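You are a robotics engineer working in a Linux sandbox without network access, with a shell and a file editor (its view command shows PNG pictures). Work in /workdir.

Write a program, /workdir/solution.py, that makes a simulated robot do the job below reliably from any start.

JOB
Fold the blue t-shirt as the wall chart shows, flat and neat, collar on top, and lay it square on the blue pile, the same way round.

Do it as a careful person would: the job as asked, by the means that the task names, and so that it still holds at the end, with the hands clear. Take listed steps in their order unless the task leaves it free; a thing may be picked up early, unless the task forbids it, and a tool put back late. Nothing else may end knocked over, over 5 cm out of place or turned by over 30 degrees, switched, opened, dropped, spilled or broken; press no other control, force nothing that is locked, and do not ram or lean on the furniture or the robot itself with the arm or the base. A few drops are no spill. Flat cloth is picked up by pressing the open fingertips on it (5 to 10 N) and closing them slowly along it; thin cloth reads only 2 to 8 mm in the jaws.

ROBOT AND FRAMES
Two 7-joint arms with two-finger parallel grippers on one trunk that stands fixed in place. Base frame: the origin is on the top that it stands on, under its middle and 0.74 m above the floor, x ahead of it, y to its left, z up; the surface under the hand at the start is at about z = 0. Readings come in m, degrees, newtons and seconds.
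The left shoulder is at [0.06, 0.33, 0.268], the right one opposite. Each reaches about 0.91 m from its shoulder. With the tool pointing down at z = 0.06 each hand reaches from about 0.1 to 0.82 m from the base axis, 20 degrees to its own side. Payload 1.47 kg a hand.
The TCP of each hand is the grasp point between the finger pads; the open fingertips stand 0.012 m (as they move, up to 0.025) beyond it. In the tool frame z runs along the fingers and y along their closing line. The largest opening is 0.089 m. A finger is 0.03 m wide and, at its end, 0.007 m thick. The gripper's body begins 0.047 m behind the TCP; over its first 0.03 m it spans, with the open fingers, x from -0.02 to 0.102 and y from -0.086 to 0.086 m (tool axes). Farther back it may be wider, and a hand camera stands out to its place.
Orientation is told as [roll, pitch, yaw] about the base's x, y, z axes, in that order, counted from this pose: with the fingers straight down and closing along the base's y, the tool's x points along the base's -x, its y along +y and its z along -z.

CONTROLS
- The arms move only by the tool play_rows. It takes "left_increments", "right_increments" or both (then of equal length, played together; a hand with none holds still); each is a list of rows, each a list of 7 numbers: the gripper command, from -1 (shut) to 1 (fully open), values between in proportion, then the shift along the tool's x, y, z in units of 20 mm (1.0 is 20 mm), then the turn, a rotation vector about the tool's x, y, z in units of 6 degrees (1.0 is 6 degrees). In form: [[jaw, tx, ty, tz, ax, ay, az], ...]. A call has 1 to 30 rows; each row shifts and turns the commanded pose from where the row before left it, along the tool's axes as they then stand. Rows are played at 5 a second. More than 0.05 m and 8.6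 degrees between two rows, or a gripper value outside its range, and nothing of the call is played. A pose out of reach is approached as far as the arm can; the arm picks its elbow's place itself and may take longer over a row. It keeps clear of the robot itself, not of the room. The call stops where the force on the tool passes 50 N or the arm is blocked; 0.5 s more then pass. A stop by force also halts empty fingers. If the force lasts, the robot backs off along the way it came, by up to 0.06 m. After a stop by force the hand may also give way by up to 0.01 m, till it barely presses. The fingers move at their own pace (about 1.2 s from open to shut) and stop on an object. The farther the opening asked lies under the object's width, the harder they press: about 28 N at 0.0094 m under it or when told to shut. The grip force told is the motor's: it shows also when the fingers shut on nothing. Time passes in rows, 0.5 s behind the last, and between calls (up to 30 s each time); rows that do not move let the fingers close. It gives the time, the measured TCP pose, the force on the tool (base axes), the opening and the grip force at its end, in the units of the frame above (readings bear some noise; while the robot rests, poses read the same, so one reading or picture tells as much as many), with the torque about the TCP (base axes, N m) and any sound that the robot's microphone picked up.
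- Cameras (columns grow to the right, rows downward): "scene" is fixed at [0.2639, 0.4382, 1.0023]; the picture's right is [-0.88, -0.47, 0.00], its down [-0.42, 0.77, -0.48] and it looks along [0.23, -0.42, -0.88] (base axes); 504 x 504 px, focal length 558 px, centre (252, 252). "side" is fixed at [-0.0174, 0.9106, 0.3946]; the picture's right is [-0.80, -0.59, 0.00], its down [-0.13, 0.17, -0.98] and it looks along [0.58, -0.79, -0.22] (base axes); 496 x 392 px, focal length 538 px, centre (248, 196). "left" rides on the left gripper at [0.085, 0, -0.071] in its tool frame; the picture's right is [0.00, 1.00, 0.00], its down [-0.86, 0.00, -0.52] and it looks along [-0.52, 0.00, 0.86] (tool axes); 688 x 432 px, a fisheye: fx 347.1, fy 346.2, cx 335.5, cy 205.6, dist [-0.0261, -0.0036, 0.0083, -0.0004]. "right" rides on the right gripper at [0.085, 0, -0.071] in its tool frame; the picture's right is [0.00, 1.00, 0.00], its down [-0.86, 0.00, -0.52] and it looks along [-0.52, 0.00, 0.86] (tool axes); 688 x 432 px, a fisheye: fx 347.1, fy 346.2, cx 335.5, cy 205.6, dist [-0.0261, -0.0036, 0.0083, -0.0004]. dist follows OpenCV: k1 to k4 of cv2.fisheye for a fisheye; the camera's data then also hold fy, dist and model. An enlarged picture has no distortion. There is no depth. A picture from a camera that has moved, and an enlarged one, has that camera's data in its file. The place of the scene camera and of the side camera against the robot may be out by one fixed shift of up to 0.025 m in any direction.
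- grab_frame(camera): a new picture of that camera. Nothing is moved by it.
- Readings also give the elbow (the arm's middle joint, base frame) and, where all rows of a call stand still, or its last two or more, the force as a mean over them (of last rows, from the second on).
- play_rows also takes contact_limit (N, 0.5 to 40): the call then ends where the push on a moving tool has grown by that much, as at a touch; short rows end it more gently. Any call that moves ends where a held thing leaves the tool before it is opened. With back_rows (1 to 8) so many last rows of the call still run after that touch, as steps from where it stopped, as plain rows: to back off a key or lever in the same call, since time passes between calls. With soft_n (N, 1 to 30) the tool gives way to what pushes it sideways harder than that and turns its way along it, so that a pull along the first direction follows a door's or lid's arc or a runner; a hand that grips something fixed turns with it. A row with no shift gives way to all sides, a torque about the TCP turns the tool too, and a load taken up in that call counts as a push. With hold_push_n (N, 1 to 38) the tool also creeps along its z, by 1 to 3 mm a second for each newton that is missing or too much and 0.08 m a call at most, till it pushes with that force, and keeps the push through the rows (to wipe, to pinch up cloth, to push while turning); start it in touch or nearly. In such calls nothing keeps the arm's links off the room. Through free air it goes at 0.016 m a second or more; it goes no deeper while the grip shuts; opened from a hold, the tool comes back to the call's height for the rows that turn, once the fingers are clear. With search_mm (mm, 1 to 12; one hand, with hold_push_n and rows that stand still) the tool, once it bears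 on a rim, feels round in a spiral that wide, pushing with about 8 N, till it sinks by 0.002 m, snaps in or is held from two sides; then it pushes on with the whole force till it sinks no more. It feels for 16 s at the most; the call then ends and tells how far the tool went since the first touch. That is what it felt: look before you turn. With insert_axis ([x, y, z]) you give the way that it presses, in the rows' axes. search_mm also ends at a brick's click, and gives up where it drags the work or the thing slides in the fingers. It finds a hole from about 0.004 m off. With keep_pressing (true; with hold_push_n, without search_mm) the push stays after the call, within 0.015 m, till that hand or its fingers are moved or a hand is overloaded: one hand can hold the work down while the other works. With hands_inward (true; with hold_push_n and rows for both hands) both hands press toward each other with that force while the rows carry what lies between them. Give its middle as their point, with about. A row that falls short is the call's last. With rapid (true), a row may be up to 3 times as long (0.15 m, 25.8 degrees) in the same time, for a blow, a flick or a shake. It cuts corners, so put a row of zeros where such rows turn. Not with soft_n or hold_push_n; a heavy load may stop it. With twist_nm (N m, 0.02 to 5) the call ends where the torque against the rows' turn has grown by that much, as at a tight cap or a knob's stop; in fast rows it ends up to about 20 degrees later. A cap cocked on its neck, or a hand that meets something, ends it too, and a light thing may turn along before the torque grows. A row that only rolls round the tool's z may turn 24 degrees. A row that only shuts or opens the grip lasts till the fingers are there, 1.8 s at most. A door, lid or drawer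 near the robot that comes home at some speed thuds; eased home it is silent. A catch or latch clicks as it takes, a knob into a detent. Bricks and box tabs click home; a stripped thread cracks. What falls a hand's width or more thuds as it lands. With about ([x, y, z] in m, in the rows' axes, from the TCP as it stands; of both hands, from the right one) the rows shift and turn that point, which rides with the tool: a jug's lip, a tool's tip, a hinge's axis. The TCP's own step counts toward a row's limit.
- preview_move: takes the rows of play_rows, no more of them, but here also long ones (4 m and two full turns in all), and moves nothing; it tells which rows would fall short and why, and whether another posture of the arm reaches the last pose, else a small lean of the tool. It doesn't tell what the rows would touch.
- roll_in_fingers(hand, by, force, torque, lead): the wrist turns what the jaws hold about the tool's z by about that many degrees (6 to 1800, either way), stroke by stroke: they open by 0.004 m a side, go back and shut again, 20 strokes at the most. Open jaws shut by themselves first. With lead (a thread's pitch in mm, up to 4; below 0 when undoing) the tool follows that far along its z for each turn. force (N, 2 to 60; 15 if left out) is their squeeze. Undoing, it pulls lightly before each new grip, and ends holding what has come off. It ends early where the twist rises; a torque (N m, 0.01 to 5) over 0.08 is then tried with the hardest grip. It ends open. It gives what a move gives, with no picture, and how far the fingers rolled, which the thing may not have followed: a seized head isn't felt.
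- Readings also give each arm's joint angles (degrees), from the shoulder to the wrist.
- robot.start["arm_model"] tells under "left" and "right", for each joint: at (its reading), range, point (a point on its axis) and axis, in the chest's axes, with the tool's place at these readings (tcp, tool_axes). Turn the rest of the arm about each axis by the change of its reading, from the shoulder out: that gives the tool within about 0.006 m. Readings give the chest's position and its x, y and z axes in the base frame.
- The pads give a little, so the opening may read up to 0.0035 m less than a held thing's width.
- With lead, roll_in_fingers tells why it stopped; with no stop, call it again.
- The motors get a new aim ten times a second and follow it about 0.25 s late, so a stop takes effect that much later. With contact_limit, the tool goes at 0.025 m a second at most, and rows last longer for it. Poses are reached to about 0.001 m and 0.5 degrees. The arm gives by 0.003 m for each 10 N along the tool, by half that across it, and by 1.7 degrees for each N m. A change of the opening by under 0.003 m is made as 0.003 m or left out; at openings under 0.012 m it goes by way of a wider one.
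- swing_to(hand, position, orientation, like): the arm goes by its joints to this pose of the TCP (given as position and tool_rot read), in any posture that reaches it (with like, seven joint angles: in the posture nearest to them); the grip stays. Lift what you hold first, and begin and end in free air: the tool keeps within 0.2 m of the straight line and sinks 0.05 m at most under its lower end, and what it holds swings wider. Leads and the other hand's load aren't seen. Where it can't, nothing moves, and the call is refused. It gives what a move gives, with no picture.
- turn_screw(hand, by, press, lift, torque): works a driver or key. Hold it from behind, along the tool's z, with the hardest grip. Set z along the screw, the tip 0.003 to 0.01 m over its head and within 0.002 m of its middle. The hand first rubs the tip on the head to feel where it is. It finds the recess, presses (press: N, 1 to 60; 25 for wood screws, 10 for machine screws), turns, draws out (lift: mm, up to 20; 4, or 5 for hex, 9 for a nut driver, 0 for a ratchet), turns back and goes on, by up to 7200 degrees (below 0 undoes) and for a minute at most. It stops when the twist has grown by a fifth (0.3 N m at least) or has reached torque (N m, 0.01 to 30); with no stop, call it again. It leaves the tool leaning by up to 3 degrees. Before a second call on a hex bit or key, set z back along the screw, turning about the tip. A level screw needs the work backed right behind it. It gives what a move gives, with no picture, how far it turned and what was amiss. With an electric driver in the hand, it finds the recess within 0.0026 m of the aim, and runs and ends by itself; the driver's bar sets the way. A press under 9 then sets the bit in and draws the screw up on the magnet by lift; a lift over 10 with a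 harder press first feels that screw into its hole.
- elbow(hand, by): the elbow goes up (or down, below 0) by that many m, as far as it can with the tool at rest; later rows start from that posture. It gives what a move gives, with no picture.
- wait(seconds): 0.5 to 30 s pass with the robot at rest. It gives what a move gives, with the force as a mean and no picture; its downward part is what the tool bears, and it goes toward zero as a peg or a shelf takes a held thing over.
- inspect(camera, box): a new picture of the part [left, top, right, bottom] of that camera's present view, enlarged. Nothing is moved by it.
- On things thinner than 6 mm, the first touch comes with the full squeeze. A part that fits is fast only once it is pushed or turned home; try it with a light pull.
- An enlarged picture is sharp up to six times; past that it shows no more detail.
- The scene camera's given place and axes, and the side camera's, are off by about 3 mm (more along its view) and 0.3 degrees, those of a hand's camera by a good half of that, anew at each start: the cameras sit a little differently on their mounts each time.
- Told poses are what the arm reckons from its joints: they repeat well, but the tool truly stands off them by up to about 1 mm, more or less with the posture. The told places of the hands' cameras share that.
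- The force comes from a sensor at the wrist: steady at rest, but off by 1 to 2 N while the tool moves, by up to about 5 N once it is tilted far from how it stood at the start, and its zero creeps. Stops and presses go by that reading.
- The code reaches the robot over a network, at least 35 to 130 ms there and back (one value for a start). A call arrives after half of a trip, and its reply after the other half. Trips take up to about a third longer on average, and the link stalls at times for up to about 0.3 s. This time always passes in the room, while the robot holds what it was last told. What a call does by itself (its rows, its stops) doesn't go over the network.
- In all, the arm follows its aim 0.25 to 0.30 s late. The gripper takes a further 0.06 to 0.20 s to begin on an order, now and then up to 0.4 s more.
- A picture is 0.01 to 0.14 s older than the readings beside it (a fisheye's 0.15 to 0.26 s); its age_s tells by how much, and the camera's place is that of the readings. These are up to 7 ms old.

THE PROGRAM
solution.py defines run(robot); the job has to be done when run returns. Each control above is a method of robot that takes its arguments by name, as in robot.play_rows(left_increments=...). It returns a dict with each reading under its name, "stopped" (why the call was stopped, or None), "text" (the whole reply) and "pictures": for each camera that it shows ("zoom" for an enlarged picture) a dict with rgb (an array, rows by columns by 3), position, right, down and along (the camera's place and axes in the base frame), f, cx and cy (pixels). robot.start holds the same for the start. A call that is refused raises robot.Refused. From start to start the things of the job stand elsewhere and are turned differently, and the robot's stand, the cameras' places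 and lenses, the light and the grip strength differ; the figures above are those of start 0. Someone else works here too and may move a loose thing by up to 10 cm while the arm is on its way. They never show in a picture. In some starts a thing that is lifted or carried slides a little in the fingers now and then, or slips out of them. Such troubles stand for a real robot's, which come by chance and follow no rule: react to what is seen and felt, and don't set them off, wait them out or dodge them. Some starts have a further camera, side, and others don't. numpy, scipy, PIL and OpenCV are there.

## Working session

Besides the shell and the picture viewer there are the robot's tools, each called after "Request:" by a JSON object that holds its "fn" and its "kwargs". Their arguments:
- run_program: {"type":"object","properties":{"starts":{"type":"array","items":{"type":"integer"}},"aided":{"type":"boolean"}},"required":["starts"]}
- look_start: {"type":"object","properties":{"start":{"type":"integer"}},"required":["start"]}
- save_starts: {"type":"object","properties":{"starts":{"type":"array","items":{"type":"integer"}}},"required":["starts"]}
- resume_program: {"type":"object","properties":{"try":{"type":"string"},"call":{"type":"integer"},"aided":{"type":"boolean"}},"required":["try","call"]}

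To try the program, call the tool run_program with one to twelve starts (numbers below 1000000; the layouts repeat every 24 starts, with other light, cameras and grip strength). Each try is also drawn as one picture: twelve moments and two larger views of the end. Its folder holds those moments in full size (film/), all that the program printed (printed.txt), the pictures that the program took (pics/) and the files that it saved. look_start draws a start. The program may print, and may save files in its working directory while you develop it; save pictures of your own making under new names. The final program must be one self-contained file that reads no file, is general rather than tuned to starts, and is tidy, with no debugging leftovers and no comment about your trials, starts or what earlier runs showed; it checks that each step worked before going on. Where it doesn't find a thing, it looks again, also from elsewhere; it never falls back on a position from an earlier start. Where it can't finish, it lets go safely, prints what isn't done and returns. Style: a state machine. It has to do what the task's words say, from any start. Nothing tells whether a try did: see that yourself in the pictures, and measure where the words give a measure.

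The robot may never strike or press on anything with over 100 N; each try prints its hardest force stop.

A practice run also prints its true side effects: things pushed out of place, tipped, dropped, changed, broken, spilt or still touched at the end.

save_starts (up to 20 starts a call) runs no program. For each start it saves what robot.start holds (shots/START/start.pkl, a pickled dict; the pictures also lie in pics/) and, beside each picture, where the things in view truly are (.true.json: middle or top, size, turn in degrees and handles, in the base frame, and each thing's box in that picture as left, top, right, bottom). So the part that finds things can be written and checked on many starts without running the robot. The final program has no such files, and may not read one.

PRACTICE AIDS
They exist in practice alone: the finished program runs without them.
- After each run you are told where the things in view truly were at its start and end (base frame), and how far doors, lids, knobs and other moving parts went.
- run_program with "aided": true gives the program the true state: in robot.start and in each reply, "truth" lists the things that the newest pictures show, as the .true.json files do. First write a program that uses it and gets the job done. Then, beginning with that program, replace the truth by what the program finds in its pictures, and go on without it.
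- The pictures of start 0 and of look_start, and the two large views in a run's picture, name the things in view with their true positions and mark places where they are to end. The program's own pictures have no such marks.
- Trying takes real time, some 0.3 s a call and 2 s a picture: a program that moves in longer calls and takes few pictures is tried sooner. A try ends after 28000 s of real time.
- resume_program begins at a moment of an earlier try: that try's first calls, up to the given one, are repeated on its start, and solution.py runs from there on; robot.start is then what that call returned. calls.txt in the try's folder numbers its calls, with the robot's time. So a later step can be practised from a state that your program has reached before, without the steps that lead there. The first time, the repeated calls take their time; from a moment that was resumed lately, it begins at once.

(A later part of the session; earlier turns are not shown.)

```bash
cd /workdir; ls; ls runs | tail -40; wc -l lib/*.py; nproc; free -g
```

```text
__pycache__
e1.py
e2.py
e3.py
e4.py
lib
log.txt
pics
runs
shots
solution.py
start0
t.py
v
005_start0
005_start10
005_start15
005_start17
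005_start20
005_start27
005_start6
005_start9
006_start12
006_start13
006_start14
006_start17
006_start18
006_start23
006_start3
006_start5
006_start7
006_start9
007_start0
007_start1
007_start11
007_start16
007_start19
007_start2
007_start20
007_start21
007_start22
007_start4
007_start6
007_start8
008_start12
008_start13
008_start14
008_start17
008_start18
008_start23
008_start3
008_start5
008_start7
008_start9
   79 lib/arms.py
  108 lib/base.py
   29 lib/cam.py
   19 lib/dev.py
   49 lib/head.py
  418 lib/job1.py
  124 lib/kin.py
   55 lib/mock.py
   13 lib/mont.py
   97 lib/see.py
   89 lib/shape.py
   86 lib/shirt.py
   34 lib/vis.py
 1200 total
2
               total        used        free      shared  buff/cache   available
Mem:               3           0           3           0           0           3
Swap:              0           0           0
```

```bash
cd /workdir; cat lib/head.py lib/see.py lib/shirt.py
```

```text
import time  #DEV

import cv2
import numpy as np
from scipy import ndimage
from scipy.spatial.transform import Rotation as Rot
np.set_printoptions(precision=3, suppress=True, linewidth=200); T0 = time.time()  #DEV
def log(*a):  #DEV
    with open("log.txt", "a") as f: print(*a, file=f)  #DEV

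HANDS = ("left", "right")
SIDE = {"left": 1.0, "right": -1.0}
SHOULDER = {hand: np.array([0.06, 0.33 * SIDE[hand], 0.268]) for hand in HANDS}
BASE_RADIUS = 0.066
OPEN = 0.0888
TIP = 0.025
CAMERA_ON_HAND = np.array([0.085, 0.0, -0.071 - TIP])


def unit(v):
    return np.asarray(v, float) / max(np.linalg.norm(v), 1e-9)


def heading(v):
    return float(np.degrees(np.arctan2(v[1], v[0])))


def toward(deg):
    return np.stack([np.cos(np.radians(deg)), np.sin(np.radians(deg))], -1)


def wrap(deg):
    return (deg + 180.0) % 360.0 - 180.0


def tool_axes(turn, lean):
    return (Rot.from_rotvec([lean[1], -lean[0], 0.0], degrees=True) * Rot.from_euler("z", turn, degrees=True)).as_matrix() @ np.diag([1.0, -1.0, -1.0])


def project(camera, points):
    """Pixels of points in a hand camera's fisheye picture; far outside it for those out of sight."""
    q = (points - np.asarray(camera["position"])) @ np.array([camera["right"], camera["down"], camera["along"]], float).T
    r = np.hypot(q[..., 0], q[..., 1])
    angle = np.arctan2(r, q[..., 2])
    scale = angle * np.polyval([*camera["dist"][::-1], 1.0], angle**2) / np.maximum(r, 1e-9)
    scale = np.where(angle < 1.0, scale, 1e3)
    return np.stack([camera["cx"] + camera["f"] * q[..., 0] * scale, camera["cy"] + camera["fy"] * q[..., 1] * scale], -1)


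CELL = 0.002
ORIGIN = np.array([0.0, -0.55])
CELLS = (430, 650)
GRID = np.moveaxis(np.mgrid[:CELLS[0], :CELLS[1]], 0, -1) * CELL + ORIGIN
FINGER_ROW = 246


def cell(p):
    ij = np.rint((np.asarray(p)[..., :2] - ORIGIN) / CELL).astype(int)
    return np.clip(ij[..., 0], 0, CELLS[0] - 1), np.clip(ij[..., 1], 0, CELLS[1] - 1)


def turned(pts, deg):
    c, s = np.cos(np.radians(deg)), np.sin(np.radians(deg))
    pts = np.asarray(pts, float)
    return np.stack([pts[..., 0] * c - pts[..., 1] * s, pts[..., 0] * s + pts[..., 1] * c], -1)


def placed(pts, pose):
    """Points of a frame (x, y, heading) in the base frame."""
    return turned(pts, pose[2]) + np.asarray(pose[:2])


def local(pts, pose):
    return turned(np.asarray(pts) - np.asarray(pose[:2]), -pose[2])


def distance_to(mask):
    return cv2.distanceTransform((~mask).astype(np.uint8), cv2.DIST_L2, 5) * CELL


def grown(mask, by):
    return distance_to(mask) <= by


def shrunk(mask, by):
    return distance_to(~mask) > by


def pieces(mask):
    """The connected parts of a mask, largest first."""
    _, labels, stats, _ = cv2.connectedComponentsWithStats(mask.astype(np.uint8))
    return [labels == k + 1 for k in np.argsort(-stats[1:, 4])[:12]]


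def area(mask):
    return float(mask.sum()) * CELL**2


class View:
    """Hand camera pictures laid on a level plane and sorted by colour."""

    def __init__(self, pictures, z=0.003):
        self.pictures = pictures
        self.rgb = np.zeros((*CELLS, 3), np.float32)
        best = np.zeros(CELLS)
        for c in pictures:
            uv = project(c, np.dstack([GRID, np.full(CELLS, z)])).astype(np.float32)
            room = np.minimum(np.minimum(uv[..., 1] - 2, FINGER_ROW - uv[..., 1]), np.minimum(uv[..., 0], c["rgb"].shape[1] - uv[..., 0]) - 2)
            top = cv2.remap(np.ascontiguousarray(c["rgb"]), uv[..., 0], uv[..., 1], cv2.INTER_LINEAR)
            self.rgb[room > best] = top[room > best]
            best = np.maximum(best, room)
        self.seen = best > 0
        r, g, b = np.moveaxis(cv2.GaussianBlur(self.rgb, (0, 0), 0.6), -1, 0)
        navy = cv2.morphologyEx(((b > 1.35 * g + 2) & (b > 1.6 * r + 2)).astype(np.uint8), cv2.MORPH_CLOSE, np.ones((3, 3))) > 0
        core = shrunk(navy, 0.006)
        around = distance_to(core)
        warm, green, light = np.log((r + 4) / (b + 4)), np.log((g + 4) / np.sqrt((r + 4) * (b + 4))), np.log(g + 4)
        ring = self.seen & (around > 0.025) & (around < 0.08) & (GRID[..., 0] > 0.12)
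        warm, green, light = (v - np.median(v[ring if ring.any() else self.seen]) for v in (warm, green, light))
        gold = (warm > 0.33) & (green > 0.06) & (light > -0.9) & (around < 0.045)
        self.cloth = ndimage.binary_opening(ndimage.binary_fill_holes(ndimage.binary_closing(navy | gold, iterations=2)))
        self.gold = gold & self.cloth
        self.red = (r > 1.7 * g + 15) & self.cloth
        self.ink = self.cloth & ~navy & shrunk(self.cloth, 0.005) | self.gold
        warm, green = (cv2.GaussianBlur(v, (0, 0), 1.3) for v in (warm, green))
        glare = np.clip((self.rgb[..., 0] - 190) / 400, 0, None)
        self.bare = self.seen & (warm > -0.11 - glare) & (warm < 0.28) & (np.abs(green) < 0.07) & (light > -1.1)


class Room:
    """Distances to the tall things round the work (wall, stands, arm bases) and to all loose things."""

    def __init__(self, view, blue):
        floor = view.bare | grown(blue, 0.014)
        floor = cv2.morphologyEx(floor.astype(np.uint8), cv2.MORPH_CLOSE, np.ones((2, 2))) > 0
        floor = pieces(shrunk(floor, 0.004))[0]
        taken = ~grown(floor, 0.004)
        taken = grown(shrunk(taken, 0.003), 0.003)
        tall = GRID[..., 0] < 0.03
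        for piece in pieces(taken):
            if area(piece) > 0.03:
                tall |= piece
        for foot in (SHOULDER["left"][:2], SHOULDER["right"][:2], np.zeros(2)):
            tall |= np.linalg.norm(GRID - foot, axis=-1) < BASE_RADIUS
        self.from_tall = distance_to(tall) - distance_to(~tall)
        self.from_any = distance_to(taken | tall) - distance_to(~(taken | tall))
LENGTH = 0.45
BODY = 0.157
FOLDED = np.array([0.225, 0.185])
FLIP = np.array([1, -1])
HEM, ARMPIT, CUFF, SLEEVE, SEAM = np.array([(0, BODY), (LENGTH - 0.185, BODY), (LENGTH - 0.2, 0.191), (LENGTH - 0.121, 0.247), (LENGTH - 0.049, 0.135)])
HALF = np.array([(0, 0), HEM, (0.10, BODY), ARMPIT, CUFF, SLEEVE, (LENGTH - 0.085, 0.196), SEAM, (LENGTH - 0.005, 0.064), (LENGTH, 0.055), (LENGTH - 0.010, 0.03), (LENGTH - 0.013, 0)])
WHOLE = np.vstack([HALF * FLIP, HALF[-2::-1]])
PARTS = {"hem": np.vstack([HALF[2::-1], HALF[1:3] * FLIP]),
         "collar": np.vstack([HALF[6:] * FLIP, HALF[-2:5:-1]]),
         "one sleeve": np.vstack([HALF[3:] * FLIP, HALF[-2:-4:-1]]),
         "other sleeve": np.vstack([HALF[-3:] * FLIP, HALF[-2:2:-1]])}


def resample(pts, step, closed=False):
    pts = np.vstack([pts, pts[:1]]) if closed else np.asarray(pts)
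    s = np.r_[0, np.cumsum(np.linalg.norm(np.diff(pts, axis=0), axis=1))]
    t = np.linspace(0, s[-1], int(s[-1] / step) + 1, endpoint=not closed)
    return np.stack([np.interp(t, s, pts[:, k]) for k in (0, 1)], -1)


def normals(pts, span, closed=False):
    """Outward normals of a rim that runs anticlockwise."""
    i = np.arange(len(pts))
    d = pts[(i + span) % len(pts)] - pts[i - span] if closed else pts[np.minimum(i + span, len(pts) - 1)] - pts[np.maximum(i - span, 0)]
    return turned(d / (np.linalg.norm(d, axis=1, keepdims=True) + 1e-12), -90)


def filled(polygon):
    mask = np.zeros(CELLS, np.uint8)
    cv2.fillPoly(mask, [np.rint((np.asarray(polygon) - ORIGIN) / CELL).astype(np.int32)[:, ::-1]], 1)
    return mask > 0


def rectangle(size):
    return np.array([(-1, -1), (1, -1), (1, 1), (-1, 1)]) * np.asarray(size) / 2


class Outline:
    """The rim of a patch of cloth, and fits of the shirt's pattern to it."""

    def __init__(self, mask):
        self.mask = mask
        rim = max(cv2.findContours(mask.astype(np.uint8), cv2.RETR_EXTERNAL, cv2.CHAIN_APPROX_NONE)[0], key=len)[:, 0, ::-1]
        rim = ndimage.gaussian_filter1d(rim * CELL + ORIGIN, 1.0, axis=0, mode="wrap")
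        if np.sum(rim[:, 0] * np.roll(rim[:, 1], -1) - rim[:, 1] * np.roll(rim[:, 0], -1)) < 0:
            rim = rim[::-1]
        self.pts = resample(rim, CELL, closed=True)
        self.normal = normals(self.pts, 4, closed=True)
        self.pts += self.normal * CELL / 2
        index = np.full(CELLS, -1)
        index[cell(self.pts)] = np.arange(len(self.pts))
        self.nearest = index[tuple(ndimage.distance_transform_edt(index < 0, return_distances=False, return_indices=True))]
        self.area = area(mask)
        self.middle = GRID[mask].mean(0)

    def gaps(self, pts, nrm):
        k = self.nearest[cell(pts)]
        return k, np.linalg.norm(self.pts[k] - pts, axis=-1), np.sum(self.normal[k] * nrm, -1)

    def settle(self, line, pose):
        """Slide a pattern line from pose onto the rim: its pose, and the share of it that lies on the rim."""
        pts = resample(line, 0.005)
        nrm = normals(pts, 2)
        pose = np.array(pose, float)
        for reach in (0.02, 0.014, 0.01, 0.007, 0.005, 0.005):
            p, n = placed(pts, pose), turned(nrm, pose[2])
            k, d, agree = self.gaps(p, n)
            w = (agree > 0.7) / (1 + (d / reach) ** 2) ** 2
            mid = p.mean(0)
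            J = np.column_stack([n, np.sum(turned(p - mid, 90) * n, 1)])
            x = np.linalg.solve(J.T @ (J * w[:, None]) + np.diag([0.05, 0.05, 0.0005]), J.T @ (w * np.sum((self.pts[k] - p) * n, 1)))
            pose = np.array([*(mid + turned(pose[:2] - mid, np.degrees(x[2])) + x[:2]), pose[2] + np.degrees(x[2])])
        _, d, agree = self.gaps(placed(pts, pose), turned(nrm, pose[2]))
        return pose, float(np.mean((agree > 0.8) / (1 + (d / 0.005) ** 4)))

    def find(self, line):
        """The best fit of a pattern line anywhere on the rim."""
        pts = resample(line, 0.01)
        nrm = normals(pts, 1)
        p, n = self.pts[::3], self.normal[::3]
        anchors = np.linspace(1, len(pts) - 2, 7).astype(int)
        turn = np.degrees(np.arctan2(n[:, 1], n[:, 0])[:, None] - np.arctan2(nrm[anchors, 1], nrm[anchors, 0])).ravel()
        origin = np.repeat(p, len(anchors), 0) - turned(np.tile(pts[anchors], (len(p), 1)), turn)
        _, d, agree = self.gaps(turned(pts[None], turn[:, None]) + origin[:, None], turned(nrm[None], turn[:, None]))
        score = np.mean((agree > 0.7) / (1 + (d / 0.012) ** 2), 1)
        return max((self.settle(line, [*origin[i], turn[i]]) for i in np.argsort(-score)[:12]), key=lambda fit: fit[1])
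```

```bash
cd /workdir; cat lib/kin.py lib/arms.py lib/dev.py lib/build.sh
```

```text
def leaned(v, lean):
    """Vectors of an upright hand, once its fingers lean by lean (degrees toward x and y)."""
    w = np.radians(np.stack([lean[..., 1], -lean[..., 0], np.zeros_like(lean[..., 0])], -1))
    a = np.linalg.norm(w, axis=-1, keepdims=True)
    wv = np.cross(w, v)
    return v + wv * np.sinc(a / np.pi) + np.cross(w, wv) * np.sinc(a / (2 * np.pi)) ** 2 / 2


def length(v):
    return np.linalg.norm(v, axis=-1, keepdims=True)


def wrist_of(hand, p, fingers):
    back = p - 0.275 * fingers
    out = back - SHOULDER[hand]
    across = out - fingers * np.sum(out * fingers, -1, keepdims=True)
    return back - 0.076 * across / (length(across) + 1e-9)


def bearing_of(hand, p, lean):
    """The heading of the arm, from its shoulder to the back of the hand."""
    out = p - 0.275 * leaned(DOWN, lean) - SHOULDER[hand]
    return np.degrees(np.arctan2(out[..., 1], out[..., 0]))


def stretch(hand, p, lean):
    """How far the wrist is from the shoulder."""
    return length(wrist_of(hand, p, leaned(DOWN, lean)) - SHOULDER[hand])[..., 0]


def lean_to_reach(hand, p, lean, way):
    """Add to lean, along the level directions way, as little as brings p within easy reach."""
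    lean = np.array(np.broadcast_to(lean, p.shape[:-1] + (2,)), float)
    way = np.broadcast_to(way, lean.shape)
    out = np.sum(way * (p - SHOULDER[hand])[..., :2], -1, keepdims=True)
    d = stretch(hand, p, lean)
    far, near = d > EASY_REACH[1], d < EASY_REACH[0]
    way = way * np.sign(out) * np.where(far, 2.0, -2.0)[..., None]
    for _ in range(25):
        todo = far | near
        if not todo.any():
            break
        lean[todo] += way[todo]
        d[todo] = stretch(hand, p[todo], lean[todo])
        far, near = far & (d > EASY_REACH[1]), near & (d < EASY_REACH[0])
    return lean


DOWN = np.array([0.0, 0.0, -1.0])
EASY_REACH = (0.18, 0.63)
HAND_BALLS = np.array([(0, 0, -0.015, 0.02), (0, 0.035, -0.095, 0.033), (0, -0.035, -0.095, 0.033), (0.075, 0, -0.1, 0.033), (0, 0, -0.165, 0.045), (0, 0, -0.275, 0.045)])
RADII = np.r_[HAND_BALLS[:, 3], [0.05] * 8]


def balls(hand, q):
    """Middles of the balls (of RADII) that cover a hand at the poses q, then its arm."""
    p, lean = q[..., :3], q[..., 4:6]
    t = np.radians(q[..., 3])
    x, z = leaned(np.stack([np.cos(t), np.sin(t), 0 * t], -1), lean), leaned(DOWN, lean)
    wrist = wrist_of(hand, p, z)
    d = np.maximum(length(wrist - SHOULDER[hand]), 0.06)
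    line = (wrist - SHOULDER[hand]) / d
    up = line * line[..., 2:] * -1 - DOWN
    along = (0.298**2 - 0.351**2 + d**2) / (2 * d)
    elbow = SHOULDER[hand] + line * along + up / (length(up) + 1e-9) * np.sqrt(np.maximum(0.298**2 - along**2, 0))
    y = np.cross(z, x)
    return np.stack([p + a * x + b * y + c * z for a, b, c, _ in HAND_BALLS]
                    + [wrist + (elbow - wrist) * k / 5 for k in range(6)]
                    + [elbow + (SHOULDER[hand] - elbow) * k / 3 for k in (1, 2)], -2)


def hand_path(room, hand, p, line, lean, level, sides=(0, 180)):
    """Poses of a hand through the places p (..., stage, 3), with its x along the headings line, and the room to spare.

    At the stages marked level, both fingertips stay at one height.
    """
    out = (p - SHOULDER[hand])[..., :2]
    lean = lean_to_reach(hand, p, lean, np.where(np.asarray(level)[:, None], toward(line), out / length(out)))
    d, tilt = stretch(hand, p, lean), length(lean)[..., 0]
    p = p - DOWN * 0.014 * np.abs(np.sin(np.radians(np.sum(lean * toward(line), -1, keepdims=True))))
    spare = np.minimum(np.minimum(0.645 - d, d - 0.15) * 3, (np.where(level, 40, 70) - tilt) * 0.0015).min(-1)
    bearing = bearing_of(hand, p, lean)
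    best = None
    for side in sides:
        twist = line + side - bearing
        twist = twist - 360 * np.round((twist.max(-1, keepdims=True) + twist.min(-1, keepdims=True)) / 720)
        q = np.concatenate([p, (twist + bearing)[..., None], lean], -1)
        clear = room.from_tall[cell(balls(hand, q)[..., :7, :])] - RADII[:7]
        score = np.minimum(np.minimum(clear.min((-2, -1)), spare), (170 - np.abs(twist).max(-1)) * 0.002)
        score = np.minimum(score, AMPLE) - np.abs(twist).max(-1) * 1e-5
        best = keep_better(best, (q, score))
    return best


AMPLE = 0.04


def pair_path(room, left, right, line, lean, level):
    """Poses of both hands, with line the heading from the right one to the left one, and the room to spare."""
    best = None
    close = length(left - right).min() < 0.2
    for splay in (0, 14) if close else (0,):
        lefts = [hand_path(room, "left", left, line, lean - splay * toward(line), level, (side,)) for side in (0, 180)]
        rights = [hand_path(room, "right", right, line, lean + splay * toward(line), level, (side,)) for side in (180, 0)]
        for i, j in ((0, 0), (0, 1), (1, 0)) if close else ((0, 0), (0, 1), (1, 0), (1, 1)):
            (l, l_spare), (r, r_spare) = lefts[i], rights[j]
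            score = np.minimum(np.minimum(l_spare, r_spare), arms_apart(l, r).min(-1))
            score = np.minimum(score, 0.012) + 0.2 * np.maximum(score - 0.012, 0) - splay * 4e-4
            best = keep_better(best, (l, r, score))
    return {"left": best[0], "right": best[1]}, np.where(best[2] > 0.012, 5 * best[2] - 0.048, best[2])


def keep_better(best, other):
    """Of two sets of paths followed by their scores, the better for each candidate."""
    if best is None:
        return other
    better = np.asarray(other[-1] > best[-1])
    return *(np.where(better[..., None, None], new, old) for new, old in zip(other[:-1], best[:-1])), np.maximum(other[-1], best[-1])


def arms_apart(left, right):
    a, b = balls("left", left).astype(np.float32), balls("right", right).astype(np.float32)
    squares = np.sum(a * a, -1)[..., :, None] + np.sum(b * b, -1)[..., None, :] - 2 * a @ np.swapaxes(b, -1, -2)
    return (np.sqrt(np.abs(squares)) - (RADII[:, None] + RADII).astype(np.float32)).min((-2, -1))
class Slipped(Exception):
    """A move did not go as it should; the shirt has to be looked at anew."""


class Arms:
    """Both arms. A pose is x, y, z of the shut fingertips, turn (heading of the camera's side), lean toward x, lean toward y."""

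    def __init__(self, robot):
        self.robot = robot
        self.now = dict(robot.start)
        self.gap = {hand: OPEN for hand in HANDS}
        self.n = 0

    def call(self, name, tag="", **arguments):
        reply = getattr(self.robot, name)(**arguments)
        self.now.update(reply)
        self.n += 1  #DEV
        if name != "grab_frame": r = self.now; log(f"#{self.n} [{time.time()-T0:.0f}s t={r['time']:.1f}] {tag or name}", (reply.get('stopped') or '')[:70], *[f"| {h[0]} {self.pose(h)[:3]} {np.round(self.pose(h)[3:6]).astype(int)} F{r[h+'_wrist_force']} w{r[h+'_opening']*1000:.1f}" for h in HANDS])  #DEV
        return reply

    def picture(self, hand):
        return self.call("grab_frame", camera=hand)["pictures"][hand]

    def axes(self, hand):
        return Rot.from_euler("xyz", self.now[hand + "_tool_rot"], degrees=True).as_matrix() @ np.diag([-1.0, 1.0, -1.0])

    def pose(self, hand):
        R = self.axes(hand)
        p = self.now[hand + "_position"] + TIP * R[:, 2]
        lean = unit(R[:2, 2]) * np.degrees(np.arctan2(np.hypot(*R[:2, 2]), -R[2, 2]))
        turn = heading(leaned(R[:, 0], -lean))
        rough = bearing_of(hand, p, lean) + SIDE[hand] * self.now[hand + "_joint angles"][6]
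        return np.array([*p, rough + wrap(turn - rough), *lean])

    def holds(self, hand):
        return self.now[hand + "_opening"] > 0.0012

    def rows(self, hand, poses, gaps):
        p, R = np.array(self.now[hand + "_position"]), self.axes(hand)
        rows = []
        for q, gap in zip(poses, gaps):
            Q = tool_axes(q[3], q[4:])
            tcp = q[:3] - TIP * Q[:, 2]
            rows.append([float(np.clip(2 * gap / OPEN - 1, -1, 1)), *(R.T @ (tcp - p) / 0.02).tolist(), *(Rot.from_matrix(R.T @ Q).as_rotvec(degrees=True) / 6).tolist()])
            p, R = tcp, Q
        return rows

    def move(self, ways, gap=None, step=0.045, ease=1, rest=0, tag="move"):
        """Take each hand through its poses, the hands keeping time. ease rounds the way off over so many rows."""
        ways = {hand: np.vstack([self.pose(hand), way]) for hand, way in ways.items()}
        legs = np.stack([np.diff(way, axis=0) for way in ways.values()])
        clock = np.r_[0, np.cumsum(np.maximum(length(legs[..., :3]) / step, length(legs[..., 3:]) / 8.0).max(0) + 1e-3)]
        ticks = np.linspace(0, clock[-1], int(np.ceil(clock[-1])) + 1)
        ticks = np.r_[[0] * (ease - 1), ticks[1:], [clock[-1]] * (ease - 1 + rest)]
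        paths = {hand: np.stack([np.convolve(np.interp(ticks, clock, v), np.ones(ease) / ease, "valid") for v in way.T], -1) for hand, way in ways.items()}
        if gap is not None:
            self.gap.update({hand: gap for hand in ways})
        count = len(ticks) - ease + 1
        for first in range(0, count, 30):
            reply = self.call("play_rows", tag, **{hand + "_increments": self.rows(hand, path[first:first + 30], [self.gap[hand]] * 30) for hand, path in paths.items()})
            miss = max(np.linalg.norm(self.pose(hand)[:3] - path[first:first + 30][-1, :3]) for hand, path in paths.items())
            if miss > 0.004: log("   short", round(miss, 4), [np.round(self.now[h + "_joint angles"]) for h in ways])  #DEV
            if reply["stopped"] or miss > 0.02:
                return False
        return True

    def spin(self, turns):
        """Roll the hands about their fingers to these turns."""
        by = {hand: turn - self.pose(hand)[3] for hand, turn in turns.items()}
        count = int(np.ceil(max(map(abs, by.values())) / 23.0))
        if count > 1:
            self.call("play_rows", "spin", **{hand + "_increments": [[min(2 * self.gap[hand] / OPEN - 1, 1), 0, 0, 0, 0, 0, -angle / count / 6]] * count for hand, angle in by.items()})

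    def pinch(self, shifts, push=7.0):
        """Press the fingertips on the cloth and close them slowly, each hand shifting by so much as it does."""
        share = np.linspace(0, 1, 6)
        rows = {hand + "_increments": self.rows(hand, self.pose(hand) + share[:, None] * np.r_[shift, 0, 0, 0, 0], self.gap[hand] * (1 - share)) for hand, shift in shifts.items()}
        self.gap.update({hand: 0.0 for hand in shifts})
        self.call("play_rows", "pinch", hold_push_n=push, **rows)
import json,pickle,sys,glob,os
for _f in ('head','see','shirt','kin','arms'): exec(open(f'/workdir/lib/{_f}.py').read())
from lib.mont import mont
def load(f):
    f=f.replace('.png','').replace('.json','')
    c=json.load(open(f+'.json')); c['rgb']=cv2.imread(f+'.png')[...,::-1].copy(); return c
def start(s): return pickle.load(open(f'/workdir/shots/{s}/start.pkl','rb'))
def truth(s): return json.load(open(f'/workdir/shots/{s}/pics/000_scene.true.json'))['things']
def show(im,box=(0.0,0.85,-0.5,0.7),k=1.0,marks=(),text=None):
    """grid image -> display (up=+x,left=+y), bgr"""
    i0,j0=cell(np.array([box[0],box[2]])); i1,j1=cell(np.array([box[1],box[3]]))
    o=cv2.resize(np.ascontiguousarray(np.clip(im,0,255).astype(np.uint8)[i0:i1,j0:j1][::-1,::-1,::-1]),None,fx=k,fy=k,interpolation=cv2.INTER_CUBIC if k>=1 else cv2.INTER_AREA)
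    for pts,col in marks:
        for p in np.atleast_2d(pts):
            cv2.circle(o,(int(((j1-1)-(p[1]-ORIGIN[1])/CELL+.5)*k),int(((i1-1)-(p[0]-ORIGIN[0])/CELL+.5)*k)),(0 if k<1.2 else 1) if np.ndim(pts)>1 else 3,col,-1)
    for n,t in enumerate((text or '').split('\n')): cv2.putText(o,t,(3,14+15*n),0,0.45,(0,0,255),1)
    return o
SURVEYS=[0,1,2,4,6,8,11,16,19,20,21,22]
def survey(s): return [load(f'/workdir/runs/007_start{s}/pics/{n}') for n in ('005_left','008_left','006_right','009_right')]
#!/bin/bash
cd /workdir; cat lib/head.py lib/see.py lib/shirt.py lib/kin.py lib/arms.py "$@" > solution.py; python3 -m py_compile solution.py && date
```

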